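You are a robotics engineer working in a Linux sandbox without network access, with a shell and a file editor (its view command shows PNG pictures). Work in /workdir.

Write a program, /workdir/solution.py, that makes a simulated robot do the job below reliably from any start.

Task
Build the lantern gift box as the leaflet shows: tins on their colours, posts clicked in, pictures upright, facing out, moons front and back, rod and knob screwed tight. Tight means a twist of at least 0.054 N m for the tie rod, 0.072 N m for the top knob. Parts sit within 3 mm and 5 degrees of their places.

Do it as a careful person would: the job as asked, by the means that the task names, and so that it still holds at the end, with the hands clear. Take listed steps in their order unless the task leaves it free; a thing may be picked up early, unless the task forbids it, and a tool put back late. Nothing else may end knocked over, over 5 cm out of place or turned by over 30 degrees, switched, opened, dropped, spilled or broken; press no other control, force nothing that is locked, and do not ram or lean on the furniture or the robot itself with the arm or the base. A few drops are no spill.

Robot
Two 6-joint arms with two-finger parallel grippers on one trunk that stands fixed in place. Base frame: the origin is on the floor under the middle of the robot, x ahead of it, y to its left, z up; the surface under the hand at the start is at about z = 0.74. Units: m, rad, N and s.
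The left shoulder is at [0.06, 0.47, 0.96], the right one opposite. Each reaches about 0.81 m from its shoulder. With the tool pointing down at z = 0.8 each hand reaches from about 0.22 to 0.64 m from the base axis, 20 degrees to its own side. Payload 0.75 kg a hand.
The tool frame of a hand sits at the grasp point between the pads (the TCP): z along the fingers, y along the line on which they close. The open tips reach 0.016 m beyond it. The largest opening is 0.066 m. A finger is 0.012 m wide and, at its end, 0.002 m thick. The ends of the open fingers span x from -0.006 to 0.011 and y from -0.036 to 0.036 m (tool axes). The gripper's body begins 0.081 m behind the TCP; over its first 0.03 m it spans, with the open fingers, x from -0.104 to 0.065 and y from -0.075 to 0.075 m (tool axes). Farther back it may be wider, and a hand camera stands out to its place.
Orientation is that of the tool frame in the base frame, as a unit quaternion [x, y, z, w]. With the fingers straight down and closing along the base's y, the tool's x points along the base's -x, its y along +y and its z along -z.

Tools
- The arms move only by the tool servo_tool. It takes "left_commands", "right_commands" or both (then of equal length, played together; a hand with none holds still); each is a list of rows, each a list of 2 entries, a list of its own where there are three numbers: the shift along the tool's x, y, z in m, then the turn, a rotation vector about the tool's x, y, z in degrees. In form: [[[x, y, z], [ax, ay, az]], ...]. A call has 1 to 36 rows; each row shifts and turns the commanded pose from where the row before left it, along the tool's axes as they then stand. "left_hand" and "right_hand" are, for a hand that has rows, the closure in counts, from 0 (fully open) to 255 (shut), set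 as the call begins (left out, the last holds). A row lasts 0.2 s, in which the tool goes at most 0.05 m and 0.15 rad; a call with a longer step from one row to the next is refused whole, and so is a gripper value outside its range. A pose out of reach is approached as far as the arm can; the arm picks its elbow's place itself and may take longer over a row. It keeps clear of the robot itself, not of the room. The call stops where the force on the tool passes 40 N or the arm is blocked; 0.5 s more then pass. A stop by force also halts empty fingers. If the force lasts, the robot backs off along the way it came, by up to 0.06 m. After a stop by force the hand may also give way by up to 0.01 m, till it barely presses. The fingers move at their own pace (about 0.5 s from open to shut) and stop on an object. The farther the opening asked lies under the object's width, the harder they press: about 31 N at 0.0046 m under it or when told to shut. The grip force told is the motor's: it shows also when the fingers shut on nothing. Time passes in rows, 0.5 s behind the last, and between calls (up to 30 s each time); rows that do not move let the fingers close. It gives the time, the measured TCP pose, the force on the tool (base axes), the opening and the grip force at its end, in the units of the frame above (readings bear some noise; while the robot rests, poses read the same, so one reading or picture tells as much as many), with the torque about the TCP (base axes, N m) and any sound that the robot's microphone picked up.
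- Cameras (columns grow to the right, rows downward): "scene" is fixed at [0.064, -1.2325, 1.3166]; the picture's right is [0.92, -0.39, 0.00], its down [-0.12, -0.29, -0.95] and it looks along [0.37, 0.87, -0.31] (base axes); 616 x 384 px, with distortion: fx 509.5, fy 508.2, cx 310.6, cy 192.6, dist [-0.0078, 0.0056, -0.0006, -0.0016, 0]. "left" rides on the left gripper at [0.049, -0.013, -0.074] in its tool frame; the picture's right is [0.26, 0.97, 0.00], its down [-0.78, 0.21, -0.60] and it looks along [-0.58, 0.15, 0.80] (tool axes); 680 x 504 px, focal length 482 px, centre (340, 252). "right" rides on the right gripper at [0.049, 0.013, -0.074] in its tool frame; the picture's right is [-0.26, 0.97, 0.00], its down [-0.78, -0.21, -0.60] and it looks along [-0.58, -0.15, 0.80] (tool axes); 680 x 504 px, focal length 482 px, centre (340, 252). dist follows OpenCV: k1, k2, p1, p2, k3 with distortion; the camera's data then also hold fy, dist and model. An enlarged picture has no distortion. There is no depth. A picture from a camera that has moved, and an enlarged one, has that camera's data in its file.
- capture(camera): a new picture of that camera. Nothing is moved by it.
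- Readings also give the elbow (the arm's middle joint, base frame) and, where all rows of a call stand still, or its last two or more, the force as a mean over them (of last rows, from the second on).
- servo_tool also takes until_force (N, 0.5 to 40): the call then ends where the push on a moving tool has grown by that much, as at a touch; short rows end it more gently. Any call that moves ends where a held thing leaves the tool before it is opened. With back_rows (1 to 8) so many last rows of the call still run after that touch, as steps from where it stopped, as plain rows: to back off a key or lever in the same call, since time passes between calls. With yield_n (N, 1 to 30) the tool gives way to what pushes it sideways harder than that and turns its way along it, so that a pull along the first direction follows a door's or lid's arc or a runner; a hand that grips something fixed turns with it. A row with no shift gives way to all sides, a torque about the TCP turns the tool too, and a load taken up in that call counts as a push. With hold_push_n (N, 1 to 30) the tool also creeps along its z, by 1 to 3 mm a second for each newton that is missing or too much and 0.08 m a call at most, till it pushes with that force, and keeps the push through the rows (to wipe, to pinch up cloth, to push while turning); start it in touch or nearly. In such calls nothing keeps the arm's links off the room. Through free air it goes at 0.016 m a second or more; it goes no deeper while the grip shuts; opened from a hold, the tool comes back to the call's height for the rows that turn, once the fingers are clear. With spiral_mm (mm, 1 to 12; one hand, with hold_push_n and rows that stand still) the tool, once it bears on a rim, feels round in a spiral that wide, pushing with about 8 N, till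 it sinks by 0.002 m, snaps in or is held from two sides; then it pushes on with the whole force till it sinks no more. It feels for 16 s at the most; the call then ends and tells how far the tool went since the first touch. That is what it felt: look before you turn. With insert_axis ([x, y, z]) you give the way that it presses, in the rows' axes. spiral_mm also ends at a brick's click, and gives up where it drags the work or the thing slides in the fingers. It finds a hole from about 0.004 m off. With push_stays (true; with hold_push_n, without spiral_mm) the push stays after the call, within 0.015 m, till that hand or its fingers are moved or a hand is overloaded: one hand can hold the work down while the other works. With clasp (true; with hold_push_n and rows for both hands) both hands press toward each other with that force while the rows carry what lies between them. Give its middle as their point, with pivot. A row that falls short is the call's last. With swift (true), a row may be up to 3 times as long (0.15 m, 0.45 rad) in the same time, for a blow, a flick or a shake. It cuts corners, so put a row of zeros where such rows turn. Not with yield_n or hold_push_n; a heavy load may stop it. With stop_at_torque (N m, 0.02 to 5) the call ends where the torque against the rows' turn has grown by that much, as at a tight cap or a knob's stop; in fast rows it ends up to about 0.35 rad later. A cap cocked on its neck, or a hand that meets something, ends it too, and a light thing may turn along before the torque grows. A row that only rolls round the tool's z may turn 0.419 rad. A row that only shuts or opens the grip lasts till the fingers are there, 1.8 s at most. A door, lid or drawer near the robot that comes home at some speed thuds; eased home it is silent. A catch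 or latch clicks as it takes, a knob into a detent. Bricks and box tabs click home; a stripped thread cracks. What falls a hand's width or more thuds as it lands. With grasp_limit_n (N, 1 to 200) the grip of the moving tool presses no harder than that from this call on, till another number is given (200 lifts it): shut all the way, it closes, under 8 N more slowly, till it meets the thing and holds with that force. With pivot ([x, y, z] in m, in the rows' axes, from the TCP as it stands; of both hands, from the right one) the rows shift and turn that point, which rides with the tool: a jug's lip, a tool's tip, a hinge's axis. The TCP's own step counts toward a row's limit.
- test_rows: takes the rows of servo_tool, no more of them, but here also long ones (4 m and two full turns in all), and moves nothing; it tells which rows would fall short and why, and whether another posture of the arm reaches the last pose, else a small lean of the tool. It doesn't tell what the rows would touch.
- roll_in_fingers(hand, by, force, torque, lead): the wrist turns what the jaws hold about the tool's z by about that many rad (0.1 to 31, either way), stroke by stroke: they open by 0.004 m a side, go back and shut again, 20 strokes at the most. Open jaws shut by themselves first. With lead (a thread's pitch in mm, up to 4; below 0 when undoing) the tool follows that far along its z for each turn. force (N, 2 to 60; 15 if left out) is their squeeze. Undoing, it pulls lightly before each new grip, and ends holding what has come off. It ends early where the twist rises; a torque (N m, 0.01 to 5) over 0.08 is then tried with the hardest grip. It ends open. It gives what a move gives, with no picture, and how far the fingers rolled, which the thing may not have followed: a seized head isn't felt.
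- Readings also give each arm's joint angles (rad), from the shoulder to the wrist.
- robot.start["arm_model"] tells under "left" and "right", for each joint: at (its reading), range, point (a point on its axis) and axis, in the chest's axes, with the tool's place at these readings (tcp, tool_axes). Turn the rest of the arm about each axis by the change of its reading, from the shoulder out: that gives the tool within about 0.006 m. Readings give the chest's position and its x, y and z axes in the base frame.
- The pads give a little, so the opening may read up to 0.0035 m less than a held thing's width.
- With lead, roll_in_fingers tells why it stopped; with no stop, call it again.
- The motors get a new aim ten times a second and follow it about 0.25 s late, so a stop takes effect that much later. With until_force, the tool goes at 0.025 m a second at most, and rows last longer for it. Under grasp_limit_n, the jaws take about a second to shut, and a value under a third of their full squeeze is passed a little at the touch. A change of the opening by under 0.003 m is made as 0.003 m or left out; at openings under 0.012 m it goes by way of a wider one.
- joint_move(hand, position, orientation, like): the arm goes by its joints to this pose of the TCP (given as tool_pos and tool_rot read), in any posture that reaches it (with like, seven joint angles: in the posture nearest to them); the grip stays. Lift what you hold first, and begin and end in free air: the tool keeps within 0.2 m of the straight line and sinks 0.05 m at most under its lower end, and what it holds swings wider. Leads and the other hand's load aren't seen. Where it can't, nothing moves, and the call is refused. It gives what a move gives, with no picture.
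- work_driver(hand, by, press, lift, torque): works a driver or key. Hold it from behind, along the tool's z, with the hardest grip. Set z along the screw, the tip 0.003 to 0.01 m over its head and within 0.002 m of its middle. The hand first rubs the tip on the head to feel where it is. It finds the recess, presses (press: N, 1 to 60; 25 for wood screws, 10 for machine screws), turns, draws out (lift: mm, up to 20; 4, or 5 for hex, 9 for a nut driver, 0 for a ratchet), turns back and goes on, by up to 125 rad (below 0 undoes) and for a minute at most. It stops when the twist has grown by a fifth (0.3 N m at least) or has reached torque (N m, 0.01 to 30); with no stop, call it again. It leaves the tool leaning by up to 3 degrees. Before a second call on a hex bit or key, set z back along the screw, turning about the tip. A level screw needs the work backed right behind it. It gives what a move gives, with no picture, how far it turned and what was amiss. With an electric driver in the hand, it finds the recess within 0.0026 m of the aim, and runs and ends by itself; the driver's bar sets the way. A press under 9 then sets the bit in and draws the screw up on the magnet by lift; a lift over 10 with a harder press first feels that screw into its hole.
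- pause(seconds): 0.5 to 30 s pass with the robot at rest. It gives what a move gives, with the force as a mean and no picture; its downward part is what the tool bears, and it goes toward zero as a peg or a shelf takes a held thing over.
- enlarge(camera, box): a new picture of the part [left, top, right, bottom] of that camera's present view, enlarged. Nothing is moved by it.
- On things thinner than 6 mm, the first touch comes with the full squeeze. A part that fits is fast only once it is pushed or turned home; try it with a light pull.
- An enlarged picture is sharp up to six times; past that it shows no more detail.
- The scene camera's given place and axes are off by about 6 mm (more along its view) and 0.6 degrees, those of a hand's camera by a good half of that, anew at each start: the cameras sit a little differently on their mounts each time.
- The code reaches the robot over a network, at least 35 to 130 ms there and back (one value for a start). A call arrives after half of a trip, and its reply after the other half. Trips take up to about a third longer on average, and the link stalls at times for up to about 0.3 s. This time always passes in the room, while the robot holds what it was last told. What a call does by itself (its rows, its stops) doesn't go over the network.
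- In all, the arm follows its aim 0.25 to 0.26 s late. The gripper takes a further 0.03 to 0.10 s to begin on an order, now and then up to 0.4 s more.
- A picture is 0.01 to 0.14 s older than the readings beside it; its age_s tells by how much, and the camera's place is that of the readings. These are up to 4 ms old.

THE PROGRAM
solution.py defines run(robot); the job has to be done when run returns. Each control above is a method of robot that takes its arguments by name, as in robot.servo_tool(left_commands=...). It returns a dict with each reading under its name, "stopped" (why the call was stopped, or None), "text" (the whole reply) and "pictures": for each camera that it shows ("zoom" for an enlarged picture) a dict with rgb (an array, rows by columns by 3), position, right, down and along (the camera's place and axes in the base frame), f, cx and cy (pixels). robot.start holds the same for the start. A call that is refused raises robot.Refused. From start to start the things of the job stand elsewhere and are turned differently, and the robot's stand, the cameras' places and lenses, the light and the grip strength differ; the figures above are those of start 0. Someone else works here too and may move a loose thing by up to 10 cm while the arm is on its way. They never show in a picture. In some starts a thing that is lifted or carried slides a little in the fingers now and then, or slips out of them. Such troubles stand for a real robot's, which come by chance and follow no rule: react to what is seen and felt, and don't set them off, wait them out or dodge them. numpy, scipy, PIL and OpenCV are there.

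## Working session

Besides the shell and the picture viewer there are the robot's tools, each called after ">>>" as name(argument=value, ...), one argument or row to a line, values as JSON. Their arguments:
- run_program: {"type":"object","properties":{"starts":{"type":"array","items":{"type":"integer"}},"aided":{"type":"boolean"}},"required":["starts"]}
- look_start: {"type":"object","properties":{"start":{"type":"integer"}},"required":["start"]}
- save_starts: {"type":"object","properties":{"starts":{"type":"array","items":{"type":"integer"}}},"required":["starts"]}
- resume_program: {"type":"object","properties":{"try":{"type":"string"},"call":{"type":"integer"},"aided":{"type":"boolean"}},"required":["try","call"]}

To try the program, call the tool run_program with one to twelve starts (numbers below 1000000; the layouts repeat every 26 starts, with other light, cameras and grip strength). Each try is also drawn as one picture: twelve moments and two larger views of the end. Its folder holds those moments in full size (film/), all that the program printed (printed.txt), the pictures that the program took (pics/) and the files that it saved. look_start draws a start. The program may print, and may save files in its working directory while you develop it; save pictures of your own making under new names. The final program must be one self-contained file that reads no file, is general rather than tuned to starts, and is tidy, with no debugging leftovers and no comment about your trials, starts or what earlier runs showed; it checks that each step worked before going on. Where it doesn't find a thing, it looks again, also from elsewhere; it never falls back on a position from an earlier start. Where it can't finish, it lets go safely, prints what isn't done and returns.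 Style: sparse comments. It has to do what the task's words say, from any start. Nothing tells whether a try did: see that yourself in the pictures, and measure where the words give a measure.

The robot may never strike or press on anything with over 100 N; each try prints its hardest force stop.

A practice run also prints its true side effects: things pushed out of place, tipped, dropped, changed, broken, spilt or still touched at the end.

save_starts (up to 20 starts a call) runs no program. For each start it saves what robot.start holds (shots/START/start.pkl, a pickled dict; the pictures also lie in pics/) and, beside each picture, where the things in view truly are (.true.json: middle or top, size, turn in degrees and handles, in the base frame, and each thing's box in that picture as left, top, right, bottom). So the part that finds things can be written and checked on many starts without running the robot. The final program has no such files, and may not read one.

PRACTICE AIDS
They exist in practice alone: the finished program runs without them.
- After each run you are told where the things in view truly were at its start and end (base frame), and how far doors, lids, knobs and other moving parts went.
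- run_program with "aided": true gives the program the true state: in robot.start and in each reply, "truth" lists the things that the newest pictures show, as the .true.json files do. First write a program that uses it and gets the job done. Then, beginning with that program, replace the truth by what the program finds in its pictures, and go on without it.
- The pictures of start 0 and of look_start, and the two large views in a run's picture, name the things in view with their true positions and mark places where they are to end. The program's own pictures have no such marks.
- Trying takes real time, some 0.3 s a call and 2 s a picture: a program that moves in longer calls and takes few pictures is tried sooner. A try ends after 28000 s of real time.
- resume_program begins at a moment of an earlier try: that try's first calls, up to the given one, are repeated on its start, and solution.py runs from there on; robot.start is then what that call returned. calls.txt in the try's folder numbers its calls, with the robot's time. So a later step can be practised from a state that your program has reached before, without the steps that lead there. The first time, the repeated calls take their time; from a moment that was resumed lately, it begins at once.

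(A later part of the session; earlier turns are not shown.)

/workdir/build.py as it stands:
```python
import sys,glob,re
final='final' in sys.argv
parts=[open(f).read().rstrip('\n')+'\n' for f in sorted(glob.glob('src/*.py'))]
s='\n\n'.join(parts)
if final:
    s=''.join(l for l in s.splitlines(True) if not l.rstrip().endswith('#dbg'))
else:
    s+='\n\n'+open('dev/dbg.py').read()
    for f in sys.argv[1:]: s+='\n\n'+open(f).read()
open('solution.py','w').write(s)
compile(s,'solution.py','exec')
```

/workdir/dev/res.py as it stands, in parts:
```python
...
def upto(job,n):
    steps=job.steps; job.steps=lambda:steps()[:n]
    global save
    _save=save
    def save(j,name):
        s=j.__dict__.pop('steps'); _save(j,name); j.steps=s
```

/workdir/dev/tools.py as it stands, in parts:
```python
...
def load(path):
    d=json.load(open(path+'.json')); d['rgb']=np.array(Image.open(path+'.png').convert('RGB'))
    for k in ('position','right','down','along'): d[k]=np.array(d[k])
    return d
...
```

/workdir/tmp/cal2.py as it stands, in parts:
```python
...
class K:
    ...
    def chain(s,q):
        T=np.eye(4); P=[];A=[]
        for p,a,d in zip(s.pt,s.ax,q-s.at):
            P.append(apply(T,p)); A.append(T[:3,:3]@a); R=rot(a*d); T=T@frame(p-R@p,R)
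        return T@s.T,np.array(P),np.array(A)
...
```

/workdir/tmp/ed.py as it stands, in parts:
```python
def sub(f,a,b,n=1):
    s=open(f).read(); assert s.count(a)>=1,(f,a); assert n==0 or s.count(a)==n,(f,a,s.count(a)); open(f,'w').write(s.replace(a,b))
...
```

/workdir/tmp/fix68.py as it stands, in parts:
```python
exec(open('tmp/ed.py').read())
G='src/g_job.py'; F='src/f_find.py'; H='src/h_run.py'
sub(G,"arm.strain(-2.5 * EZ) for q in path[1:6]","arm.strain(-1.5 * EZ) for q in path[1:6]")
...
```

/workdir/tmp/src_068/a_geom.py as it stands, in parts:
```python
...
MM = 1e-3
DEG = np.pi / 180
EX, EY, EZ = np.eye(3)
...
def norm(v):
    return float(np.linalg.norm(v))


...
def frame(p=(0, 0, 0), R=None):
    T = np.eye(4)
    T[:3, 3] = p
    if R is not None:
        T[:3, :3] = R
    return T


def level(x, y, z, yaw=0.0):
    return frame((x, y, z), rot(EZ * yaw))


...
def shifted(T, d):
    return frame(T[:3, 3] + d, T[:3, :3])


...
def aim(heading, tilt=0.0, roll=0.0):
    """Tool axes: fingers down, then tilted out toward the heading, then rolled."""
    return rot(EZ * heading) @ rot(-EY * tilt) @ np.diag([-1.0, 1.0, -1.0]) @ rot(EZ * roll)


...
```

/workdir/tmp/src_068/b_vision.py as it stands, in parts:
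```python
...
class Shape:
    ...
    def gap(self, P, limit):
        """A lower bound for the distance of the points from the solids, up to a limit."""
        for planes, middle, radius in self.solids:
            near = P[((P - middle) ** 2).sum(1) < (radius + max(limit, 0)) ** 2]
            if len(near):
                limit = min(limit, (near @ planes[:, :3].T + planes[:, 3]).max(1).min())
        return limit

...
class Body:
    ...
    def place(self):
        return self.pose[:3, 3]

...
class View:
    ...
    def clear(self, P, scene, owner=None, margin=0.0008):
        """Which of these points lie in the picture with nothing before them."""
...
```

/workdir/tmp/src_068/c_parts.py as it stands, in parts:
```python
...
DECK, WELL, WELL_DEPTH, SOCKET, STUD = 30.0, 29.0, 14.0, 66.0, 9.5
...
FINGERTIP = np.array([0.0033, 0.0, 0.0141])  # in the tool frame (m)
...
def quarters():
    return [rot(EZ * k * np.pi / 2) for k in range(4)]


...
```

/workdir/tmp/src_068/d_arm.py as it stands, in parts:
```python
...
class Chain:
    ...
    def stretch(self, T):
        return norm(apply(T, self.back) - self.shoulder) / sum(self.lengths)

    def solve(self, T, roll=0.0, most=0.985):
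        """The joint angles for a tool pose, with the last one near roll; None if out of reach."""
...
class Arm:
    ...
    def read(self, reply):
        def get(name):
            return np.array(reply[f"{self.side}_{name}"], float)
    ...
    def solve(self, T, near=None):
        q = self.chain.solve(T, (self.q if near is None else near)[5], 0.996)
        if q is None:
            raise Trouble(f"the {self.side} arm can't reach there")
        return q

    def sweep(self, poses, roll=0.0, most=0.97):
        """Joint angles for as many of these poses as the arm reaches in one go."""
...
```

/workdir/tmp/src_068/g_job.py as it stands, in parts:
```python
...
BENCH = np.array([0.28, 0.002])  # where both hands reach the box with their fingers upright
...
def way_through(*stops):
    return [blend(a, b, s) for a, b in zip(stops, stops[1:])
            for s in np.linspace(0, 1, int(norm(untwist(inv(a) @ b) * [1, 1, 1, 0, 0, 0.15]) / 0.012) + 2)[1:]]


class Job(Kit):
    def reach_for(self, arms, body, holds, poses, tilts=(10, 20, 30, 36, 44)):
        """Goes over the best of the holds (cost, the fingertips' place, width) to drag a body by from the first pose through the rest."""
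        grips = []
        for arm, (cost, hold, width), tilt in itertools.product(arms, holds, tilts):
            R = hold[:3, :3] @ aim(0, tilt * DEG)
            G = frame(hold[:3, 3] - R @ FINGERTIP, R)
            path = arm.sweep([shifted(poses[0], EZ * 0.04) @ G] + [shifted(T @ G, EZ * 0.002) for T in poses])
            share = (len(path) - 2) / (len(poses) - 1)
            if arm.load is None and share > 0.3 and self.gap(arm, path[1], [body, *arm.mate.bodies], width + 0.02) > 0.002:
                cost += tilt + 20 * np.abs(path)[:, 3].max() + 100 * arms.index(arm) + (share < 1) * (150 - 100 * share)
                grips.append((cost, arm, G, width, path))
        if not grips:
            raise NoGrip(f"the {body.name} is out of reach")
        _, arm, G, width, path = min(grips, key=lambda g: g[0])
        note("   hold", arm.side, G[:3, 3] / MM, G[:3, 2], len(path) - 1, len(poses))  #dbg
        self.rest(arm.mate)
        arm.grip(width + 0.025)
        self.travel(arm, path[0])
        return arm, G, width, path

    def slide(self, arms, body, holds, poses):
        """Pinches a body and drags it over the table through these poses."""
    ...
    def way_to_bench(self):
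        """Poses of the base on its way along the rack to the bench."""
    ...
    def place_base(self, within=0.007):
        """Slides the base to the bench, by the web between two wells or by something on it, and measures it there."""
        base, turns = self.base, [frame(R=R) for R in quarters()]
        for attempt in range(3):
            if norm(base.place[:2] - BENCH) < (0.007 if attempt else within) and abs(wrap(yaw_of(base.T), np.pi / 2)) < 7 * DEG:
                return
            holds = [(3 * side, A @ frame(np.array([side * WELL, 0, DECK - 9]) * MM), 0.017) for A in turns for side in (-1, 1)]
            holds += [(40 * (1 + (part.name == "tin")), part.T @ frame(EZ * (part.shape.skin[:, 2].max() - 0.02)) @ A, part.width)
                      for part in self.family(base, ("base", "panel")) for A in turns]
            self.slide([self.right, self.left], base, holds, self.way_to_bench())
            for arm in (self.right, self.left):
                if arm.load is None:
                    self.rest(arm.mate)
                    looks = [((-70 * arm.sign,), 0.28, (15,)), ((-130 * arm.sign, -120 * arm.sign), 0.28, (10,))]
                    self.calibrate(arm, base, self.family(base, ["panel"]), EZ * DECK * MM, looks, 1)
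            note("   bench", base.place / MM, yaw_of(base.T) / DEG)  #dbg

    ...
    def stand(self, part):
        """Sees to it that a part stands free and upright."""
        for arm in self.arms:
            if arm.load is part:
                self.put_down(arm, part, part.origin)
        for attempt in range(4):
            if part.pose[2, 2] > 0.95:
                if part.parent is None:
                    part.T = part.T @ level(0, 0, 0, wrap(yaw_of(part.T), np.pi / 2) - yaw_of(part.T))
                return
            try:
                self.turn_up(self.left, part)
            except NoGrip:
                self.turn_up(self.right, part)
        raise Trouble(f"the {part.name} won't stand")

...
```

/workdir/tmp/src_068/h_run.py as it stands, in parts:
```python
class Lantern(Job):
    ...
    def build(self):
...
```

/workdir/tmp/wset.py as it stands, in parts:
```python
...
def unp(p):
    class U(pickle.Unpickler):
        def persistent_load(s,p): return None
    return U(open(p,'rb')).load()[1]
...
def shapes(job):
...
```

```bash
cd /workdir && cat > tmp/reach.py <<'E'
exec(open('/workdir/tmp/wset.py').read())
job=unp('/workdir/runs/068_start131/step3.pkl'); shapes(job)
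job.things=[job.base]
base=job.base; turns=[frame(R=R) for R in quarters()]
def best(holds,tilts):
    out=[]
    for arm,(tag,hold,width),tilt in itertools.product(job.arms,holds,tilts):
        R = hold[:3, :3] @ aim(0, tilt * DEG); G = frame(hold[:3, 3] - R @ FINGERTIP, R)
        T=shifted(base.T@G,EZ*.002); s=arm.chain.stretch(T)
        if s<1.0:
            q=arm.chain.solve(T,0,1.0)
            if q is not None and job.gap(arm,q,[base,*arm.mate.bodies],width+.02)>.002: out.append((s,arm.side[0],tag,tilt))
    return "%.3f%s%s%d"%min(out) if out else '---------'
webs=[('w',A @ frame(np.array([side * WELL, 0, DECK - 9]) * MM), 0.017) for A in turns for side in (-1, 1)]
walls=[('s',A @ frame(np.array([-WELL, side*67.4, DECK - 9]) * MM), 0.035) for A in turns for side in (-1, 1)]
for name,holds,tilts in (('webs',webs,(36,44)),('walls',webs+walls,(36,44)),('walls50',webs+walls,(44,52))):
  print(name)
  for x,y in [(.617,-.014),(.63,0),(.65,0),(.65,-.05),(.66,-.08)]:
    row=[]
    for yaw in range(0,90,10):
        base.T=level(x,y,.742,yaw*DEG); row.append(best(holds,tilts))
    print(x,y,*row,flush=True)
E
time python tmp/reach.py; python - <<'E'
import pickle,json,glob
for n in range(26):
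    for f in glob.glob(f'/workdir/shots/{n}/pics/*scene*.true.json'):
        d=json.load(open(f)); d=d if isinstance(d,list) else d.get('things',d)
        print(n,[(t['centre'][:2],t['yaw']%90) for t in d if t['name']=='lantern base'],end='; ')
E
```

```text
webs
0.617 -0.014 --------- --------- 0.922rw44 0.906rw44 0.901rw44 0.908rw44 0.925rw44 --------- ---------
0.63 0 --------- --------- --------- 0.937rw44 0.932rw44 0.932lw44 0.938lw44 --------- ---------
0.65 0 --------- --------- --------- --------- --------- --------- --------- --------- ---------
0.65 -0.05 --------- 0.944rw44 0.922rw44 0.910rw44 0.909rw44 0.920rw44 0.942rw44 --------- ---------
0.66 -0.08 --------- 0.924rw44 0.904rw44 0.895rw44 0.897rw44 0.911rw44 0.935rw44 --------- ---------
walls
0.617 -0.014 0.901rs44 0.885rs44 0.881rs44 0.889rs44 0.901rw44 0.887rs44 0.880rs44 0.886rs44 0.905rs44
0.63 0 0.933rs44 0.916rs44 0.912rs44 0.912ls44 0.919ls44 0.919rs44 0.912rs44 0.912ls44 0.916ls44
0.65 0 --------- 0.941rs44 0.938rs44 0.937ls44 0.943ls44 0.943rs44 0.937rs44 0.938ls44 0.941ls44
0.65 -0.05 0.901rs44 0.889rs44 0.890rs44 0.903rs44 0.905rs44 0.890rs44 0.888rs44 0.899rs44 0.922rs44
0.66 -0.08 0.882rs44 0.874rs44 0.878rs44 0.894rs44 0.886rs44 0.875rs44 0.876rs44 0.889rs44 0.903rs44
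walls50
0.617 -0.014 0.881rs52 0.860rs52 0.852rs52 0.877rw52 0.901rw44 0.879rw52 0.853rs52 0.862rs52 0.886rs52
0.63 0 0.913rs52 0.891rs52 0.884rs52 0.884ls52 0.908rs52 0.908ls52 0.884rs52 0.884ls52 0.892ls52
0.65 0 --------- 0.915rs52 0.909rs52 0.910ls52 0.913ls52 0.913rs52 0.909rs52 0.909ls52 0.916ls52
0.65 -0.05 0.879rs52 0.863rs52 0.861rs52 0.901rs52 0.898rs52 0.861rs52 0.862rs52 0.877rs52 0.905rs52
0.66 -0.08 0.860rs52 0.847rs52 0.848rs52 0.880rs52 0.867rw52 0.846rs52 0.850rs52 0.869rs52 0.886rs52
0 [([0.548, -0.011], 78.0)]; 1 [([0.52, -0.028], 81.0)]; 2 [([0.49, -0.017], 10.0)]; 3 [([0.481, -0.016], 88.0)]; 4 [([0.49, -0.005], 11.0)]; 5 [([0.53, 0.003], 3.0)]; 6 [([0.529, -0.109], 8.0)]; 7 [([0.556, -0.121], 87.0)]; 8 [([0.543, -0.003], 84.0)]; 9 [([0.516, -0.007], 89.0)]; 10 [([0.533, 0.0], 88.0)]; 11 [([0.616, -0.118], 87.0)]; 12 [([0.492, -0.101], 78.0)]; 13 [([0.492, -0.108], 11.0)]; 14 [([0.5, -0.122], 83.0)]; 15 [([0.559, -0.064], 87.0)]; 16 [([0.548, -0.067], 21.0)]; 17 [([0.527, -0.011], 77.0)]; 18 [([0.523, 0.002], 4.0)]; 19 [([0.53, -0.021], 17.0)]; 20 [([0.492, -0.057], 23.0)]; 21 [([0.534, -0.019], 15.0)]; 22 [([0.572, -0.053], 87.0)]; 23 [([0.627, -0.128], 83.0)]; 24 [([0.518, -0.015], 1.0)]; 25 [([0.621, -0.116], 77.0)]; 
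real	0m2.911s
user	0m2.595s
sys	0m0.088s
```

```bash
cd /workdir && python - <<'E'
exec(open('tmp/ed.py').read())
G='src/g_job.py'
sub(G,'''        """Slides the base to the bench, by the web between two wells or by something on it, and measures it there."""''',
'''        """Slides the base to the bench, by a wall of its wells or by something on it, and measures it there."""''')
sub(G,'''            holds += [(40 * (1 + (part.name == "tin"))''','''            holds += [(60, A @ frame(np.array([-WELL, side * 67.4, DECK - 9]) * MM), 0.035) for A in turns for side in (-1, 1)]
            holds += [(40 * (1 + (part.name == "tin"))''')
sub(G,'''        for attempt in range(3):
            if norm(base.place[:2] - BENCH)''','''        for attempt in range(4):
            if norm(base.place[:2] - BENCH)''')
E
python build.py dev/aided.py dev/full.py; cat > tmp/reach2.py <<'E'
exec(open('/workdir/tmp/wset.py').read())
job=unp('/workdir/runs/068_start131/step3.pkl'); shapes(job)
class Done(Exception): pass
def rest(arm): raise Done()
job.rest=rest
R=[]
def note(*a):
    if 'hold' in a[0]: R.append(a)
for x,y in [(.617,-.014),(.63,0),(.65,0),(.65,-.05),(.6,.02),(.58,-.02)]:
    row=[]
    for yaw in range(0,90,15):
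        job.base.T=level(x,y,.742,yaw*DEG); R.clear()
        try: job.place_base()
        except Done: a=R[0]; row.append(f"{a[1][0]}{np.round(np.arccos(-a[3][2])/DEG):.0f}{'s' if max(abs(a[2][:2]))>50 else 'w'}:{a[4]}/{a[5]}")
        except NoGrip: row.append('----------')
    print(x,y,row,flush=True)
E
head -12 tmp/wset.py; time python tmp/reach2.py
```

```text
# cases of watch() rebuilt from a run's log, trace and pictures
import os; os.environ['OMP_NUM_THREADS']=os.environ['OPENBLAS_NUM_THREADS']='1'
import sys,re,glob,json,pickle,time,copy
os.makedirs('/workdir/tmp/w%d'%os.getpid(),exist_ok=True); os.chdir('/workdir/tmp/w%d'%os.getpid())
exec(compile(open(os.environ.get('SOL','/workdir/solution.py')).read(),'/workdir/solution.py','exec'))
cv2.setNumThreads(1)
import builtins; builtins.CLASSES=globals()
from PIL import Image
def unp(p):
    class U(pickle.Unpickler):
        def persistent_load(s,p): return None
    return U(open(p,'rb')).load()[1]
0.617 -0.014 ['r36s:30/30', 'r30s:30/30', 'r36s:36/36', '----------', 'r36s:37/37', 'r36s:30/30']
0.63 0 ['----------', 'r44s:34/34', 'r44s:38/38', '----------', '----------', '----------']
0.65 0 ['----------', '----------', '----------', '----------', '----------', '----------']
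0.65 -0.05 ['r36s:33/33', 'r44s:37/37', '----------', '----------', '----------', '----------']
0.6 0.02 ['----------', 'r36s:32/32', 'r44s:35/35', 'r44w:42/54', 'r36s:38/38', 'r36s:33/33']
0.58 -0.02 ['r20s:27/27', 'r30w:27/27', 'r30s:32/32', 'r30s:39/51', 'r20s:34/34', 'r44w:27/27']
real	0m18.466s
user	0m17.469s
sys	0m0.058s
```

```bash
cd /workdir && cat > tmp/reach3.py <<'E'
exec(open('/workdir/tmp/wset.py').read())
job=unp('/workdir/runs/068_start131/step3.pkl'); shapes(job)
base=job.base; turns=[frame(R=R) for R in quarters()]
webs=[('w',A @ frame(np.array([side * WELL, 0, DECK - 9]) * MM), 0.017) for A in turns for side in (-1, 1)]
walls=[('s',A @ frame(np.array([-WELL, side*67.4, DECK - 9]) * MM), 0.035) for A in turns for side in (-1, 1)]
for x,y,yaw in [(.617,-.014,45),(.63,0,0),(.63,0,60),(.65,0,20),(.6,.02,0)]:
    base.T=level(x,y,.742,yaw*DEG); poses=[base.T]+job.way_to_bench(); print(x,y,yaw,len(poses))
    for arm,(tag,hold,width),tilt in itertools.product(job.arms,webs+walls,(30,36,44)):
        R = hold[:3, :3] @ aim(0, tilt * DEG); G = frame(hold[:3, 3] - R @ FINGERTIP, R)
        q=arm.chain.solve(shifted(poses[0]@G,EZ*.002),0,1.0); q2=arm.chain.solve(shifted(poses[0]@G,EZ*.04),0,1.0)
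        if q is not None:
            path = arm.sweep([shifted(poses[0], EZ * 0.04) @ G] + [shifted(T @ G, EZ * 0.002) for T in poses])
            print('  ',arm.side,tag,tilt,len(path),round(arm.chain.stretch(poses[0]@G),3),q,q2,round(job.gap(arm,q,[base,*arm.mate.bodies],width+.02),4))
print(job.right.chain.limits)
E
time python tmp/reach3.py
```

```text
0.617 -0.014 45 54
   left w 44 1 0.932 [ 0.69  1.08  0.94  0.18  0.37 -0.23] [ 0.69  1.    0.95  0.15  0.43 -0.21] 0.0135
   left s 44 1 0.929 [ 0.81  1.07  0.96 -0.06  0.35  0.07] [ 0.81  0.99  0.97 -0.05  0.41  0.07] 0.0216
   right w 36 1 0.939 [ 0.66  1.06  0.9   0.14  0.56 -0.22] [ 0.66  1.    0.9   0.13  0.63 -0.2 ] 0.0221
   right w 44 9 0.903 [ 0.65  1.01  1.08  0.31  0.3  -0.39] [ 0.65  0.93  1.09  0.26  0.36 -0.34] 0.0216
   right s 44 1 0.924 [ 0.53  1.06  0.98  0.47  0.39 -0.62] [ 0.53  0.98  0.99  0.41  0.45 -0.56] 0.0216
   right s 30 0 0.963 [ 0.78  1.12  0.74  0.01  0.76 -0.01] [ 0.78  1.06  0.74  0.    0.83 -0.01] 0.0225
   right s 36 2 0.932 [ 0.78  1.04  0.94  0.01  0.53 -0.01] [ 0.78  0.97  0.94  0.01  0.6  -0.01] 0.0221
   right s 44 5 0.895 [ 0.78  0.99  1.12  0.02  0.27 -0.02] [ 0.78  0.91  1.13  0.02  0.33 -0.02] 0.0216
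0.63 0 0 32
   left s 44 1 0.933 [ 0.8   1.08  0.93 -0.84  0.73  1.33] [ 0.8   1.01  0.94 -0.79  0.77  1.26] 0.003
   right s 44 1 0.933 [ 0.8   1.08  0.93 -0.84  0.73  1.33] [ 0.8   1.    0.95 -0.79  0.77  1.26] 0.0216
0.63 0 60 39
   left w 44 1 0.938 [ 0.74  1.09  0.91 -0.38  0.42  0.51] [ 0.74  1.02  0.92 -0.34  0.47  0.46] 0.0196
   left s 36 1 0.957 [ 0.62  1.12  0.79 -0.1   0.61  0.16] [ 0.62  1.05  0.79 -0.09  0.68  0.15] -0.0062
   left s 44 8 0.92 [ 0.62  1.05  1.   -0.21  0.34  0.27] [ 0.62  0.97  1.01 -0.18  0.4   0.23] -0.007
   right s 36 1 0.946 [ 0.71  1.08  0.86  0.34  0.63 -0.56] [ 0.71  1.02  0.86  0.31  0.69 -0.52] 0.0221
   right s 44 8 0.912 [ 0.69  1.03  1.04  0.64  0.41 -0.86] [ 0.69  0.95  1.05  0.57  0.47 -0.78] 0.0215
0.65 0 20 37
   left s 44 1 0.944 [ 0.61  1.11  0.87  0.74  0.63 -1.1 ] [ 0.61  1.04  0.88  0.69  0.68 -1.04] -0.0078
   right s 44 1 0.938 [ 0.66  1.09  0.91 -0.51  0.45  0.69] [ 0.66  1.02  0.92 -0.45  0.5   0.63] 0.0216
0.6 0.02 0 30
   left s 30 31 0.922 [ 0.75  1.    0.99 -0.49  0.82  1.03] [ 0.75  0.93  0.98 -0.46  0.88  0.99] -0.0061
   left s 36 31 0.9 [ 0.78  0.97  1.1  -0.67  0.72  1.21] [ 0.78  0.9   1.1  -0.63  0.78  1.15] -0.0061
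   left s 44 31 0.875 [ 0.81  0.95  1.21 -0.98  0.65  1.52] [ 0.81  0.87  1.22 -0.91  0.69  1.43] -0.0056
   left s 30 31 0.939 [ 0.59  1.04  0.9   0.53  0.96 -1.24] [ 0.59  0.98  0.89  0.51  1.02 -1.19] -0.0074
   left s 36 31 0.923 [ 0.56  1.02  0.99  0.69  0.89 -1.39] [ 0.56  0.95  0.99  0.66  0.95 -1.33] -0.0075
   left s 44 26 0.905 [ 0.53  1.01  1.08  0.92  0.85 -1.61] [ 0.53  0.93  1.09  0.88  0.89 -1.54] -0.006
   right s 36 1 0.947 [ 0.83  1.09  0.85 -0.61  0.85  1.16] [ 0.83  1.02  0.85 -0.58  0.9   1.11] 0.0221
   right s 44 1 0.924 [ 0.86  1.05  0.98 -0.88  0.75  1.41] [ 0.86  0.98  1.   -0.83  0.79  1.35] 0.0216
   right s 44 1 0.94 [ 0.59  1.1   0.9   0.86  0.87 -1.47] [ 0.59  1.02  0.91  0.82  0.91 -1.41] 0.0215
[[-3.05  3.05]
 [-1.82  1.22]
 [ 0.03  3.11]
 [-3.05  3.05]
 [-1.83  2.2 ]
 [-3.05  3.05]]
real	0m2.949s
user	0m2.733s
sys	0m0.093s
```

```bash
cd /workdir && python - <<'E'
exec(open('tmp/ed.py').read())
G='src/g_job.py'
sub(G,'''        for arm, (cost, hold, width), tilt in itertools.product(arms, holds, tilts):
''','''        for arm, (cost, hold, width), tilt, most in itertools.product(arms, holds, tilts, (0.97, 0.99)):
''')
sub(G,'''[shifted(T @ G, EZ * 0.002) for T in poses])
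''','''[shifted(T @ G, EZ * 0.002) for T in poses], 0.0, most)
''')
sub(G,'''(share < 1) * (150 - 100 * share)
''','''(share < 1) * (150 - 100 * share) + 1000 * (most > 0.97)
''')
sub(G,'''            self.slide([self.right, self.left], base, holds, self.way_to_bench())
''','''            try:
                self.slide(self.arms[::-1], base, holds, self.way_to_bench())
            except NoGrip:
                self.slide(self.arms[::-1], base, holds, way_through(base.T, shifted(base.T, -0.09 * self.rack.T[:3, 0])))
''')
E
python build.py dev/aided.py dev/full.py; time python tmp/reach2.py
```

```text
0.617 -0.014 ['r36s:30/30', 'r30s:30/30', 'r36s:36/36', 'r44w:43/54', 'r36s:37/37', 'r36s:30/30']
0.63 0 ['r44s:32/32', 'r44s:34/34', 'r44s:38/38', 'l44s:36/56', 'r36s:39/39', 'r36s:36/36']
0.65 0 ['----------', 'r44s:35/35', 'r44s:39/39', '----------', 'r44s:9/9', '----------']
0.65 -0.05 ['r36s:33/33', 'r44s:37/37', 'r36s:39/39', 'r44s:45/58', 'r36s:9/9', 'r36s:38/38']
0.6 0.02 ['r36s:30/30', 'r36s:32/32', 'r44s:35/35', 'r44w:42/54', 'r36s:38/38', 'r36s:33/33']
0.58 -0.02 ['r20s:27/27', 'r30w:27/27', 'r30s:32/32', 'r30s:39/51', 'r20s:34/34', 'r44w:27/27']
real	0m21.321s
user	0m21.095s
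sys	0m0.081s
```

```bash
cd /workdir && cat > dev/e21.py <<'E'
_reach=Job.reach_for; FIRST=[True]
def reach_for(s,arms,body,holds,poses,*a):
    if FIRST[0]:
        FIRST[0]=False; return _reach(s,arms,body,[h for h in holds if h[2]==0.035],poses,(36,44))
    return _reach(s,arms,body,holds,poses,*a)
Job.reach_for=reach_for
@guarded
def run(robot):
    job=Lantern(robot); upto(job,4); job.build()
E
python build.py dev/aided.py dev/res.py dev/e21.py && echo ok
```

```text
ok
```

>>> run_program(
  starts=[131,127,129,130,134,124],
  aided=true,
)

```text
start 131: the program ran to its end; ended at 164 s after 85 calls; force stops 0; side effects: none; picture: runs/069_start131/film.png
truly, at the start (base frame, m): lantern base middle [0.52, -0.028, 0.76], turned -99.0 degrees; tea tin middle [0.462, 0.219, 0.799], turned -88.0 degrees; tea tin middle [0.457, 0.355, 0.799], turned -88.0 degrees; tea tin middle [0.465, 0.151, 0.799], turned -88.0 degrees; tea tin middle [0.46, 0.287, 0.799], turned -88.0 degrees; moon panel middle [0.613, 0.327, 0.815], turned -88.0 degrees; blossom panel middle [0.619, 0.192, 0.815], turned -88.0 degrees; moon panel middle [0.676, 0.33, 0.815], turned -88.0 degrees; blossom panel middle [0.681, 0.194, 0.815], turned -88.0 degrees; large roof middle [0.624, -0.258, 0.775], turned -91.0 degrees; small roof middle [0.454, -0.204, 0.766], turned -7.0 degrees; corner post middle [0.534, 0.308, 0.825], turned -88.0 degrees; corner post middle [0.536, 0.256, 0.825], turned -88.0 degrees; corner post middle [0.538, 0.204, 0.825], turned -88.0 degrees; corner post middle [0.54, 0.152, 0.825], turned -88.0 degrees; tie rod middle [0.532, 0.36, 0.852], turned -88.0 degrees
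truly, at the end (base frame, m): lantern base middle [0.279, 0.002, 0.76], turned -91.0 degrees; tea tin middle [0.462, 0.219, 0.799], turned -88.0 degrees; tea tin middle [0.465, 0.151, 0.799], turned -88.0 degrees; moon panel middle [0.613, 0.327, 0.815], turned -88.0 degrees; blossom panel middle [0.619, 0.192, 0.815], turned -88.0 degrees; moon panel middle [0.676, 0.33, 0.815], turned -88.0 degrees; blossom panel middle [0.681, 0.194, 0.815], turned -88.0 degrees; large roof middle [0.624, -0.258, 0.775], turned -91.0 degrees; small roof middle [0.454, -0.204, 0.766], turned -7.0 degrees; corner post middle [0.538, 0.204, 0.825], turned -88.0 degrees; corner post middle [0.54, 0.152, 0.825], turned -88.0 degrees; top knob middle [0.458, -0.325, 0.767], turned -91.0 degrees; lantern parts stand middle [0.566, 0.257, 0.753], turned -88.0 degrees; roof board middle [0.559, -0.257, 0.747], turned -91.0 degrees

start 127: the program ran to its end; ended at 232 s after 117 calls; force stops 0; side effects: none; picture: runs/069_start127/film.png
truly, at the start (base frame, m): lantern base middle [0.627, -0.129, 0.76], turned 173.0 degrees; tea tin middle [0.455, 0.126, 0.799], turned -90.0 degrees; tea tin middle [0.455, 0.262, 0.799], turned -90.0 degrees; tea tin middle [0.455, 0.058, 0.799], turned -90.0 degrees; tea tin middle [0.455, 0.194, 0.799], turned -90.0 degrees; moon panel middle [0.61, 0.228, 0.815], turned -90.0 degrees; blossom panel middle [0.61, 0.092, 0.815], turned -90.0 degrees; moon panel middle [0.673, 0.228, 0.815], turned -90.0 degrees; blossom panel middle [0.673, 0.092, 0.815], turned -90.0 degrees; large roof middle [0.64, -0.345, 0.775], turned -90.0 degrees; small roof middle [0.47, -0.303, 0.766], turned -90.0 degrees; corner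 post middle [0.53, 0.212, 0.825], turned -90.0 degrees; corner post middle [0.53, 0.16, 0.825], turned -90.0 degrees; corner post middle [0.53, 0.108, 0.825], turned -90.0 degrees; corner post middle [0.53, 0.056, 0.825], turned -90.0 degrees; tie rod middle [0.53, 0.264, 0.852], turned -90.0 degrees
truly, at the end (base frame, m): lantern base middle [0.278, 0.004, 0.76], turned -179.0 degrees; tea tin middle [0.455, 0.126, 0.799], turned -90.0 degrees; tea tin middle [0.455, 0.262, 0.799], turned -90.0 degrees; tea tin middle [0.455, 0.058, 0.799], turned -90.0 degrees; tea tin middle [0.455, 0.194, 0.799], turned -90.0 degrees; moon panel middle [0.61, 0.228, 0.815], turned -90.0 degrees; blossom panel middle [0.61, 0.092, 0.815], turned -90.0 degrees; moon panel middle [0.673, 0.228, 0.815], turned -90.0 degrees; blossom panel middle [0.673, 0.092, 0.815], turned -90.0 degrees; large roof middle [0.64, -0.345, 0.775], turned -90.0 degrees; small roof middle [0.47, -0.303, 0.766], turned -90.0 degrees; corner post middle [0.53, 0.212, 0.825], turned -90.0 degrees; corner post middle [0.53, 0.16, 0.825], turned -90.0 degrees; corner post middle [0.53, 0.108, 0.825], turned -90.0 degrees; corner post middle [0.53, 0.056, 0.825], turned -90.0 degrees; tie rod middle [0.53, 0.264, 0.852], turned -90.0 degrees

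start 129: the program ran to its end; ended at 179 s after 87 calls; force stops 0; side effects: none; picture: runs/069_start129/film.png
truly, at the start (base frame, m): lantern base middle [0.621, -0.116, 0.76], turned -13.0 degrees; tea tin middle [0.456, 0.126, 0.799], turned -89.0 degrees; tea tin middle [0.454, 0.262, 0.799], turned -89.0 degrees; tea tin middle [0.456, 0.058, 0.799], turned -89.0 degrees; tea tin middle [0.455, 0.194, 0.799], turned -89.0 degrees; moon panel middle [0.61, 0.23, 0.815], turned -89.0 degrees; blossom panel middle [0.611, 0.094, 0.815], turned -89.0 degrees; moon panel middle [0.672, 0.231, 0.815], turned -89.0 degrees; blossom panel middle [0.674, 0.095, 0.815], turned -89.0 degrees; large roof middle [0.64, -0.345, 0.775], turned -90.0 degrees; small roof middle [0.43, -0.325, 0.766], turned 100.0 degrees; corner post middle [0.53, 0.213, 0.825], turned -89.0 degrees; corner post middle [0.53, 0.161, 0.825], turned -89.0 degrees; corner post middle [0.531, 0.109, 0.825], turned -89.0 degrees; corner post middle [0.531, 0.057, 0.825], turned -89.0 degrees; tie rod middle [0.529, 0.265, 0.852], turned -89.0 degrees
truly, at the end (base frame, m): lantern base middle [0.285, 0.006, 0.76], turned -1.0 degrees; tea tin middle [0.456, 0.126, 0.799], turned -89.0 degrees; tea tin middle [0.454, 0.262, 0.799], turned -89.0 degrees; tea tin middle [0.456, 0.058, 0.799], turned -89.0 degrees; tea tin middle [0.455, 0.194, 0.799], turned -89.0 degrees; moon panel middle [0.61, 0.23, 0.815], turned -89.0 degrees; blossom panel middle [0.611, 0.094, 0.815], turned -89.0 degrees; moon panel middle [0.672, 0.231, 0.815], turned -89.0 degrees; blossom panel middle [0.674, 0.095, 0.815], turned -89.0 degrees; large roof middle [0.64, -0.345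, 0.775], turned -90.0 degrees; small roof middle [0.43, -0.325, 0.766], turned 100.0 degrees; corner post middle [0.53, 0.213, 0.825], turned -89.0 degrees; corner post middle [0.53, 0.161, 0.825], turned -89.0 degrees; corner post middle [0.531, 0.109, 0.825], turned -89.0 degrees; corner post middle [0.531, 0.057, 0.825], turned -89.0 degrees; tie rod middle [0.529, 0.265, 0.852], turned -89.0 degrees

start 130: the program ran to its end; ended at 175 s after 88 calls; force stops 0; side effects: none; picture: runs/069_start130/film.png
truly, at the start (base frame, m): lantern base middle [0.548, -0.01, 0.76], turned -102.0 degrees; tea tin middle [0.447, 0.214, 0.799], turned -90.0 degrees; tea tin middle [0.447, 0.35, 0.799], turned -90.0 degrees; tea tin middle [0.447, 0.146, 0.799], turned -90.0 degrees; tea tin middle [0.447, 0.282, 0.799], turned -90.0 degrees; moon panel middle [0.602, 0.316, 0.815], turned -90.0 degrees; blossom panel middle [0.602, 0.18, 0.815], turned -90.0 degrees; moon panel middle [0.664, 0.316, 0.815], turned -90.0 degrees; blossom panel middle [0.665, 0.18, 0.815], turned -90.0 degrees; large roof middle [0.635, -0.305, 0.775], turned -91.0 degrees; small roof middle [0.428, -0.205, 0.766], turned 127.0 degrees; corner post middle [0.522, 0.3, 0.825], turned -90.0 degrees; corner post middle [0.522, 0.248, 0.825], turned -90.0 degrees; corner post middle [0.522, 0.196, 0.825], turned -90.0 degrees; corner post middle [0.522, 0.144, 0.825], turned -90.0 degrees; tie rod middle [0.522, 0.352, 0.852], turned -90.0 degrees
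truly, at the end (base frame, m): lantern base middle [0.282, -0.001, 0.76], turned -91.0 degrees; tea tin middle [0.447, 0.214, 0.799], turned -90.0 degrees; tea tin middle [0.447, 0.35, 0.799], turned -90.0 degrees; tea tin middle [0.447, 0.146, 0.799], turned -90.0 degrees; tea tin middle [0.447, 0.282, 0.799], turned -90.0 degrees; moon panel middle [0.602, 0.316, 0.815], turned -90.0 degrees; blossom panel middle [0.602, 0.18, 0.815], turned -90.0 degrees; moon panel middle [0.664, 0.316, 0.815], turned -90.0 degrees; blossom panel middle [0.665, 0.18, 0.815], turned -90.0 degrees; large roof middle [0.635, -0.305, 0.775], turned -91.0 degrees; small roof middle [0.428, -0.205, 0.766], turned 127.0 degrees; corner post middle [0.522, 0.3, 0.825], turned -90.0 degrees; corner post middle [0.522, 0.248, 0.825], turned -90.0 degrees; corner post middle [0.522, 0.196, 0.825], turned -90.0 degrees; corner post middle [0.522, 0.144, 0.825], turned -90.0 degrees; tie rod middle [0.522, 0.352, 0.852], turned -90.0 degrees

start 134: the program ran to its end; ended at 221 s after 111 calls; force stops 0; side effects: none; picture: runs/069_start134/film.png
truly, at the start (base frame, m): lantern base middle [0.49, -0.005, 0.76], turned -169.0 degrees; tea tin middle [0.445, 0.22, 0.799], turned -87.0 degrees; tea tin middle [0.438, 0.355, 0.799], turned -87.0 degrees; tea tin middle [0.449, 0.152, 0.799], turned -87.0 degrees; tea tin middle [0.442, 0.287, 0.799], turned -87.0 degrees; moon panel middle [0.594, 0.33, 0.815], turned -87.0 degrees; blossom panel middle [0.602, 0.195, 0.815], turned -87.0 degrees; moon panel middle [0.657, 0.334, 0.815], turned -87.0 degrees; blossom panel middle [0.665, 0.198, 0.815], turned -87.0 degrees; large roof middle [0.632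, -0.247, 0.775], turned -91.0 degrees; small roof middle [0.444, -0.188, 0.766], turned -79.0 degrees; corner post middle [0.515, 0.31, 0.825], turned -87.0 degrees; corner post middle [0.518, 0.258, 0.825], turned -87.0 degrees; corner post middle [0.521, 0.206, 0.825], turned -87.0 degrees; corner post middle [0.524, 0.154, 0.825], turned -87.0 degrees; tie rod middle [0.512, 0.362, 0.852], turned -87.0 degrees
truly, at the end (base frame, m): lantern base middle [0.284, -0.003, 0.76], turned 179.0 degrees; tea tin middle [0.445, 0.22, 0.799], turned -87.0 degrees; tea tin middle [0.438, 0.355, 0.799], turned -87.0 degrees; tea tin middle [0.449, 0.152, 0.799], turned -87.0 degrees; tea tin middle [0.442, 0.287, 0.799], turned -87.0 degrees; moon panel middle [0.594, 0.33, 0.815], turned -87.0 degrees; blossom panel middle [0.602, 0.195, 0.815], turned -87.0 degrees; moon panel middle [0.657, 0.334, 0.815], turned -87.0 degrees; blossom panel middle [0.665, 0.198, 0.815], turned -87.0 degrees; large roof middle [0.632, -0.247, 0.775], turned -91.0 degrees; small roof middle [0.444, -0.188, 0.766], turned -79.0 degrees; corner post middle [0.515, 0.31, 0.825], turned -87.0 degrees; corner post middle [0.518, 0.258, 0.825], turned -87.0 degrees; corner post middle [0.521, 0.206, 0.825], turned -87.0 degrees; corner post middle [0.524, 0.154, 0.825], turned -87.0 degrees; tie rod middle [0.512, 0.362, 0.852], turned -87.0 degrees

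start 124: the program ran to its end; ended at 174 s after 88 calls; force stops 0; side effects: none; picture: runs/069_start124/film.png
truly, at the start (base frame, m): lantern base middle [0.492, -0.057, 0.76], turned -67.0 degrees; tea tin middle [0.455, 0.176, 0.799], turned -90.0 degrees; tea tin middle [0.455, 0.312, 0.799], turned -90.0 degrees; tea tin middle [0.455, 0.108, 0.799], turned -90.0 degrees; tea tin middle [0.455, 0.244, 0.799], turned -90.0 degrees; moon panel middle [0.61, 0.278, 0.815], turned -90.0 degrees; blossom panel middle [0.61, 0.142, 0.815], turned -90.0 degrees; moon panel middle [0.673, 0.278, 0.815], turned -90.0 degrees; blossom panel middle [0.673, 0.142, 0.815], turned -90.0 degrees; large roof middle [0.64, -0.295, 0.775], turned -90.0 degrees; small roof middle [0.47, -0.253, 0.766], turned -90.0 degrees; corner post middle [0.53, 0.262, 0.825], turned -90.0 degrees; corner post middle [0.53, 0.21, 0.825], turned -90.0 degrees; corner post middle [0.53, 0.158, 0.825], turned -90.0 degrees; corner post middle [0.53, 0.106, 0.825], turned -90.0 degrees; tie rod middle [0.53, 0.314, 0.852], turned -90.0 degrees
truly, at the end (base frame, m): lantern base middle [0.279, 0.005, 0.76], turned -90.0 degrees; tea tin middle [0.455, 0.176, 0.799], turned -90.0 degrees; tea tin middle [0.455, 0.312, 0.799], turned -90.0 degrees; tea tin middle [0.455, 0.108, 0.799], turned -90.0 degrees; tea tin middle [0.455, 0.244, 0.799], turned -90.0 degrees; moon panel middle [0.61, 0.278, 0.815], turned -90.0 degrees; blossom panel middle [0.61, 0.142, 0.815], turned -90.0 degrees; moon panel middle [0.673, 0.278, 0.815], turned -90.0 degrees; blossom panel middle [0.673, 0.142, 0.815], turned -90.0 degrees; large roof middle [0.64, -0.295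, 0.775], turned -90.0 degrees; small roof middle [0.47, -0.253, 0.766], turned -90.0 degrees; corner post middle [0.53, 0.262, 0.825], turned -90.0 degrees; corner post middle [0.53, 0.21, 0.825], turned -90.0 degrees; corner post middle [0.53, 0.158, 0.825], turned -90.0 degrees; corner post middle [0.53, 0.106, 0.825], turned -90.0 degrees; tie rod middle [0.53, 0.314, 0.852], turned -90.0 degrees
```

```bash
cd /workdir; grep -E "hold |pinch|dragged|bench|RETRY|STOP|out of reach" runs/069_*/log.txt | cut -c10-200; echo; grep -E "RETRY|hold|pinch|dragged|candidate base|confirm base" runs/068_start127/log.txt | head; sed -n '/STEP 18/,/RETRY a roof/p' runs/068_start129/log.txt | cut -c1-200
```

```text
start124/log.txt:[35]    hold right [-34.62  67.4   34.35] [ 0.59  0.   -0.81] 27 27
start124/log.txt:[44] pinch 0.0391 [ 1.67 -0.05  3.11]
start124/log.txt:[45]     right servo_tool   right hand out of reach, approached as far as the arm can: row 19 (row 19: the arm would meet the robot's body; short by 0.005 m and 0.0 rad)
start124/log.txt:[45] dragged out of reach [ 7.8  6.2 -2.6] [-54.47  69.93  -1.73] [0.28 1.07 1.1 ]
start124/log.txt:[58]    bench [324.4  -65.08 742.41] 0.10570002133404913
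start124/log.txt:[58]    hold right [ 0.   28.2  35.46] [-0.   -0.17 -0.98] 8 8
start124/log.txt:[67] pinch 0.0163 [0.25 1.09 3.49]
start124/log.txt:[68] dragged None [ -3.08 -14.8   -0.78] [-6.4   6.64  3.5 ] [0.98 0.14 0.67]
start124/log.txt:[69] dragged None [ -3.26 -15.47  -0.4 ] [-3.28  3.18  3.73] [0.75 0.18 0.72]
start124/log.txt:[70] dragged None [ -3.77 -15.32  -1.51] [ 2.32 -1.5   3.53] [0.8  0.22 0.53]
start124/log.txt:[83]    bench [276.46   3.85 742.35] -0.4499423968578006
start127/log.txt:[35]    hold right [-67.4   34.62  34.35] [-0.   -0.59 -0.81] 40 40
start127/log.txt:[42] pinch 0.0396 [-4.6  -2.15  5.17]
start127/log.txt:[43]     right servo_tool   right hand out of reach, approached as far as the arm can: row 30 (row 30: the arm would meet the robot's body; short by 0.011 m and 0.0 rad)
start127/log.txt:[43] dragged out of reach [ 5.2  3.7 -5.3] [-41.55 104.56  -2.11] [-0.29  0.73  0.8 ]
start127/log.txt:[56]    bench [ 318.05 -103.98  742.42] 89.71506701327569
start127/log.txt:[56]    hold right [28.2  -0.   35.46] [-0.17  0.   -0.98] 12 12
start127/log.txt:[63] pinch 0.0162 [1.11 1.42 4.25]
start127/log.txt:[64] dragged None [ -3.85 -17.13   5.47] [-8.38 10.62  1.99] [1.24 0.13 0.76]
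start127/log.txt:[65] dragged None [ -3.92 -18.4    5.92] [-8.05  7.54  2.26] [1.29 0.18 0.86]
start127/log.txt:[66] dragged None [ -2.42 -18.52   5.6 ] [-7.6   5.33  2.25] [1.31 0.25 1.05]
start127/log.txt:[67] dragged None [ -1.41 -17.21   4.74] [-6.4   2.72  2.49] [1.13 0.4  1.14]
start127/log.txt:[68] dragged None [  0.18 -14.93   4.08] [-4.52  0.82  2.22] [0.98 0.65 1.2 ]
start127/log.txt:[69] dragged None [ 0.43 -6.68 -1.37] [15.44 -7.39  2.45] [0.79 0.26 0.  ]
start127/log.txt:[70] dragged None [ 3.55 11.77  1.17] [15.53 -7.1   2.33] [ 0.61  0.26 -0.24]
start127/log.txt:[71] dragged None [ 2.32 12.55  1.11] [15.52 -7.2   2.4 ] [ 0.41  0.17 -0.47]
start127/log.txt:[85]    bench [264.12  10.19 742.63] 90.48447663500436
start127/log.txt:[85]    hold right [-28.2    0.    35.46] [ 0.17  0.   -0.98] 3 3
start127/log.txt:[97] pinch 0.0162 [-2.47 -3.04  4.78]
start127/log.txt:[98] dragged None [ 0.35  7.91 -4.58] [10.1  -4.23  2.54] [-0.01 -0.14 -1.25]
start127/log.txt:[99] dragged None [-5.   -3.1   0.02] [ 2.99 -0.36  2.51] [ 0.02 -0.23 -0.83]
start127/log.txt:[112]    bench [276.25   2.37 742.7 ] 90.98790551526756
start129/log.txt:[35]    hold right [-67.4   34.62  34.35] [-0.   -0.59 -0.81] 40 40
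start129/log.txt:[42] pinch 0.0403 [-1.74  0.    3.61]
start129/log.txt:[43]     right servo_tool   right hand out of reach, approached as far as the arm can: row 29 (row 29: the arm would meet the robot's body; short by 0.006 m and 0.0 rad)
start129/log.txt:[43] dragged out of reach [ 5.7  4.6 -5.5] [-40.69 110.06  -2.85] [-0.23  0.48  0.85]
start129/log.txt:[56]    bench [ 315.21 -107.6   742.96] 89.38310198010062
start129/log.txt:[56]    hold right [28.2  -0.   35.46] [-0.17  0.   -0.98] 11 11
start129/log.txt:[67] pinch 0.0161 [ 1.32  2.09 -0.93]
start129/log.txt:[68] dragged None [ -4.29 -14.83  -1.21] [-4.92  3.92  1.38] [0.53 0.09 0.77]
start129/log.txt:[69] dragged None [ -4.75 -15.32  -1.43] [-1.13 -0.14  1.56] [0.43 0.18 0.69]
start129/log.txt:[82]    bench [281.65   3.12 742.83] 89.29055243868666
start130/log.txt:[35]    hold right [-67.4   34.62  34.35] [-0.   -0.59 -0.81] 27 27
start130/log.txt:[44] pinch 0.0354 [-3.31 -5.12  3.63]
start130/log.txt:[45]     right servo_tool   right hand out of reach, approached as far as the arm can: row 23 (row 23: the arm would meet the robot's body; short by 0.006 m and 0.0 rad)
start130/log.txt:[45] dragged out of reach [ 5.2  6.6 -5.9] [-43.05  16.19  -1.06] [-0.61  0.31  0.65]
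start130/log.txt:[58]    bench [315.17 -12.59 742.02] 89.73069655022073
start130/log.txt:[58]    hold right [-28.2    0.    35.46] [ 0.17  0.   -0.98] 5 5
start130/log.txt:[67] pinch 0.0161 [-1.39 -0.53  3.16]
start130/log.txt:[68] dragged None [ 6.84  6.63 -4.63] [-6.6   3.92  1.88] [0.29 0.42 0.45]
start130/log.txt:[69] dragged None [ 7.63  5.42 -4.19] [-5.8   3.71  1.69] [0.34 0.47 0.83]
start130/log.txt:[70] dragged None [ 0.88 -7.56  0.73] [-2.32  2.04  1.71] [0.46 0.49 1.05]
start130/log.txt:[83]    bench [282.89  -0.7  742.09] 88.92781984619099
start131/log.txt:[35]    hold right [-67.4   34.62  34.35] [-0.   -0.59 -0.81] 22 22
start131/log.txt:[43] pinch 0.0396 [-2.16 -3.84  2.09]
start131/log.txt:[44]     right servo_tool   right hand out of reach, approached as far as the arm can: row 20 (row 20: the arm would meet the robot's body; short by 0.01 m and 0.0 rad)
start131/log.txt:[44] dragged out of reach [ 5.5  2.8 -2.8] [-38.05   9.79  -2.47] [-0.08  0.78  2.94]
start131/log.txt:[57]    bench [312.16  -5.16 742.1 ] 87.27938001511593
start131/log.txt:[57]    hold right [-28.2    0.    35.46] [ 0.17  0.   -0.98] 4 4
start131/log.txt:[65] pinch 0.0162 [0.55 1.33 4.8 ]
start131/log.txt:[66] dragged None [ 8.62  5.16 -3.66] [-11.8    6.93   2.28] [0.11 0.23 1.75]
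start131/log.txt:[67] dragged None [ 2.09 -0.39 -5.13] [1.46 1.08 2.04] [0.21 0.1  0.38]
start131/log.txt:[80]    bench [279.08   1.87 742.2 ] 89.221611529413
start134/log.txt:[24] RETRY the base isn't where it was ['survey_base:1598', 'calibrate:1562']
start134/log.txt:[47]    hold right [-34.62  67.4   34.35] [ 0.59  0.   -0.81] 17 17
start134/log.txt:[57] pinch 0.036 [0.15 0.24 3.46]
start134/log.txt:[58]     right servo_tool   right hand out of reach, approached as far as the arm can: row 14 (row 14: the arm would meet the robot's body; short by 0.011 m and 0.017 rad)
start134/log.txt:[58] dragged out of reach [ 6.3 10.9 -3. ] [-37.73  16.82   0.21] [-0.01  0.79 -3.25]
start134/log.txt:[71]    bench [315.08 -12.4  742.58] 3.6824478341900315
start134/log.txt:[71]    hold right [ 0.   28.2  35.46] [-0.   -0.17 -0.98] 5 5
start134/log.txt:[89] pinch 0.0161 [-1.91 -2.64  3.05]
start134/log.txt:[90] dragged None [ 0.26 -8.9   1.61] [-11.8    8.24   5.03] [0.9  0.17 0.25]
start134/log.txt:[91] dragged None [ -1.48 -14.74   1.76] [-9.13  6.75  5.04] [1.01 0.28 0.74]
start134/log.txt:[92] dragged None [ -0.92 -13.9    1.86] [-5.46  4.18  5.05] [1.08 0.23 0.85]
start134/log.txt:[93] dragged None [ -1.77 -15.65   1.83] [-1.63  1.07  5.29] [1.1  0.28 0.8 ]
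start134/log.txt:[106]    bench [281.4    1.88 742.55] -0.47484104886393536

[16]    candidate base 0.48 [ 0.64 -0.14  0.74] 80
[35]    hold right [ 0.   33.19 34.86] [-0.   -0.5  -0.87] 40 40
[38]    confirm base (383, 1.0) [-0.33  0.56  0.02  0.06  0.04 -0.09]
[43] pinch 0.0171 [-5.95 -5.14  5.35]
[44] dragged out of reach [ 4.   6.2 -4.7] [-38.6  108.42   0.61] [-0.15  0.79  1.01]
[57]    hold right [28.2  -0.   35.46] [-0.17  0.   -0.98] 11 11
[61]    confirm base (22, 0.047619047619047616) [-3.86 -2.39 -0.04 -0.05  0.04 -0.44]
[61] RETRY the base isn't where it was ['place_base:2013', 'slide:1969', 'confirm:1667']
[66]    candidate base 0.76 [ 0.3  -0.19  0.74] 90
[66]    hold right [28.2  -0.   35.46] [-0.17  0.   -0.98] 17 17
[671] STEP 18 the small roof
[672]    viewpoint 0.95 False [[ 0.72  0.1  -0.69]
 [ 0.24 -0.32  1.03]]
[674]    viewpoint 0.95 False [[ 0.67 -0.27 -0.69]
 [ 0.22 -0.25  1.03]]
[676]    candidate small roof 0.99 [ 0.43 -0.32  0.75] 10
[676]    roof small roof (467, 0.8632162661737524) [ 0.43 -0.33  0.75] 10.058920856673803 [-0.08 -0.15]
[676]    choose small roof (12, 7.0, 32) pick z [ 0.09  0.01 -1.  ] at [ 0.  0. 38.]
[679]    confirm small roof (306, 1.0) [-0.7  -0.12  0.08  0.31  0.26  0.11]
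[680]       settle 1 [ 0.04  1.04 -0.1 ] [-0.27  0.54  0.3 ]
[682]       settle 1 [-0.69 -0.62 -0.52] [-0.14 -0.26 -0.37]
[683]    gripped 30.8 [ 0.21  0.08  0.17 -0.21  0.09 -0.12]
[685]     right servo_tool STOP stopped in row 17 (right hand): the held thing left the tool; the commanded pose is now the measured one 
[685] RETRY the small roof slipped from the fingers ['place_roof:2595', 'travel:1292', 'follow:991', 'send:967', 'call:958']
[690]    viewpoint 0.88 False [[ 0.61  0.25 -0.75]
 [ 0.12 -0.06  1.14]]
[692]    seated small roof (3, 0.01) [-0.29  0.15 -0.3  -0.01  0.03 -0.14] [ 0.03  0.09  0.35 -0.14 -0.02 -0.1 ]
[692]    viewpoint 0.91 False [[-0.19  0.76 -0.63]
 [ 0.33 -0.19  1.11]]
[694]    seated small roof (2, 0.01) [-0.04  0.   -0.02 -0.03 -0.06  0.03] [-0.72 -0.89  0.57  0.01  0.04 -0.01]
[694]    viewpoint -0.05 False [[ 0.64  0.34 -0.69]
 [ 0.01 -0.14  1.03]]
[696]    viewpoint -0.05 False [[ 0.15  0.71 -0.69]
 [ 0.22 -0.29  1.03]]
[698]    candidate small roof 0.07 [ 0.4  -0.04  0.75] 70
[698]    viewpoint 0.95 False [[ 0.72  0.1  -0.69]
 [ 0.24 -0.32  1.03]]
[700]    viewpoint 0.95 False [[ 0.67 -0.27 -0.69]
 [ 0.22 -0.25  1.03]]
[702]    candidate small roof 0.11 [ 0.45 -0.56  0.75] 50
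[702]    viewpoint 0.95 False [[ 0.57  0.45 -0.69]
 [ 0.22 -0.41  1.03]]
[704]    candidate small roof 0.08 [ 0.45 -0.56  0.75] 50
[704]    viewpoint 0.95 False [[ 0.54 -0.48 -0.69]
 [ 0.19 -0.26  1.03]]
[706]    candidate small roof 0.06 [ 0.29 -0.59  0.75] 30
[706]    viewpoint 0.95 False [[ 0.72 -0.02 -0.69]
 [ 0.26 -0.45  1.03]]
[708]    candidate small roof 0.05 [ 0.3  -0.6   0.75] 25
[708]    viewpoint 0.95 False [[ 0.48  0.54 -0.69]
 [ 0.14 -0.53  1.03]]
[710]    candidate small roof 0.05 [ 0.28 -0.6   0.75] 80
[710]    viewpoint 0.94 False [[ 0.59  0.06 -0.8 ]
 [ 0.27 -0.08  1.08]]
[712]    viewpoint 0.95 False [[ 0.48  0.54 -0.69]
 [ 0.3  -0.23  1.03]]
[714]    candidate small roof 0.03 [ 0.4  -0.06  0.75] 60
[714] RETRY a roof is nowhere to be seen ['recover:2700', 'find_part:1704', 'find_roofs:1827']
```

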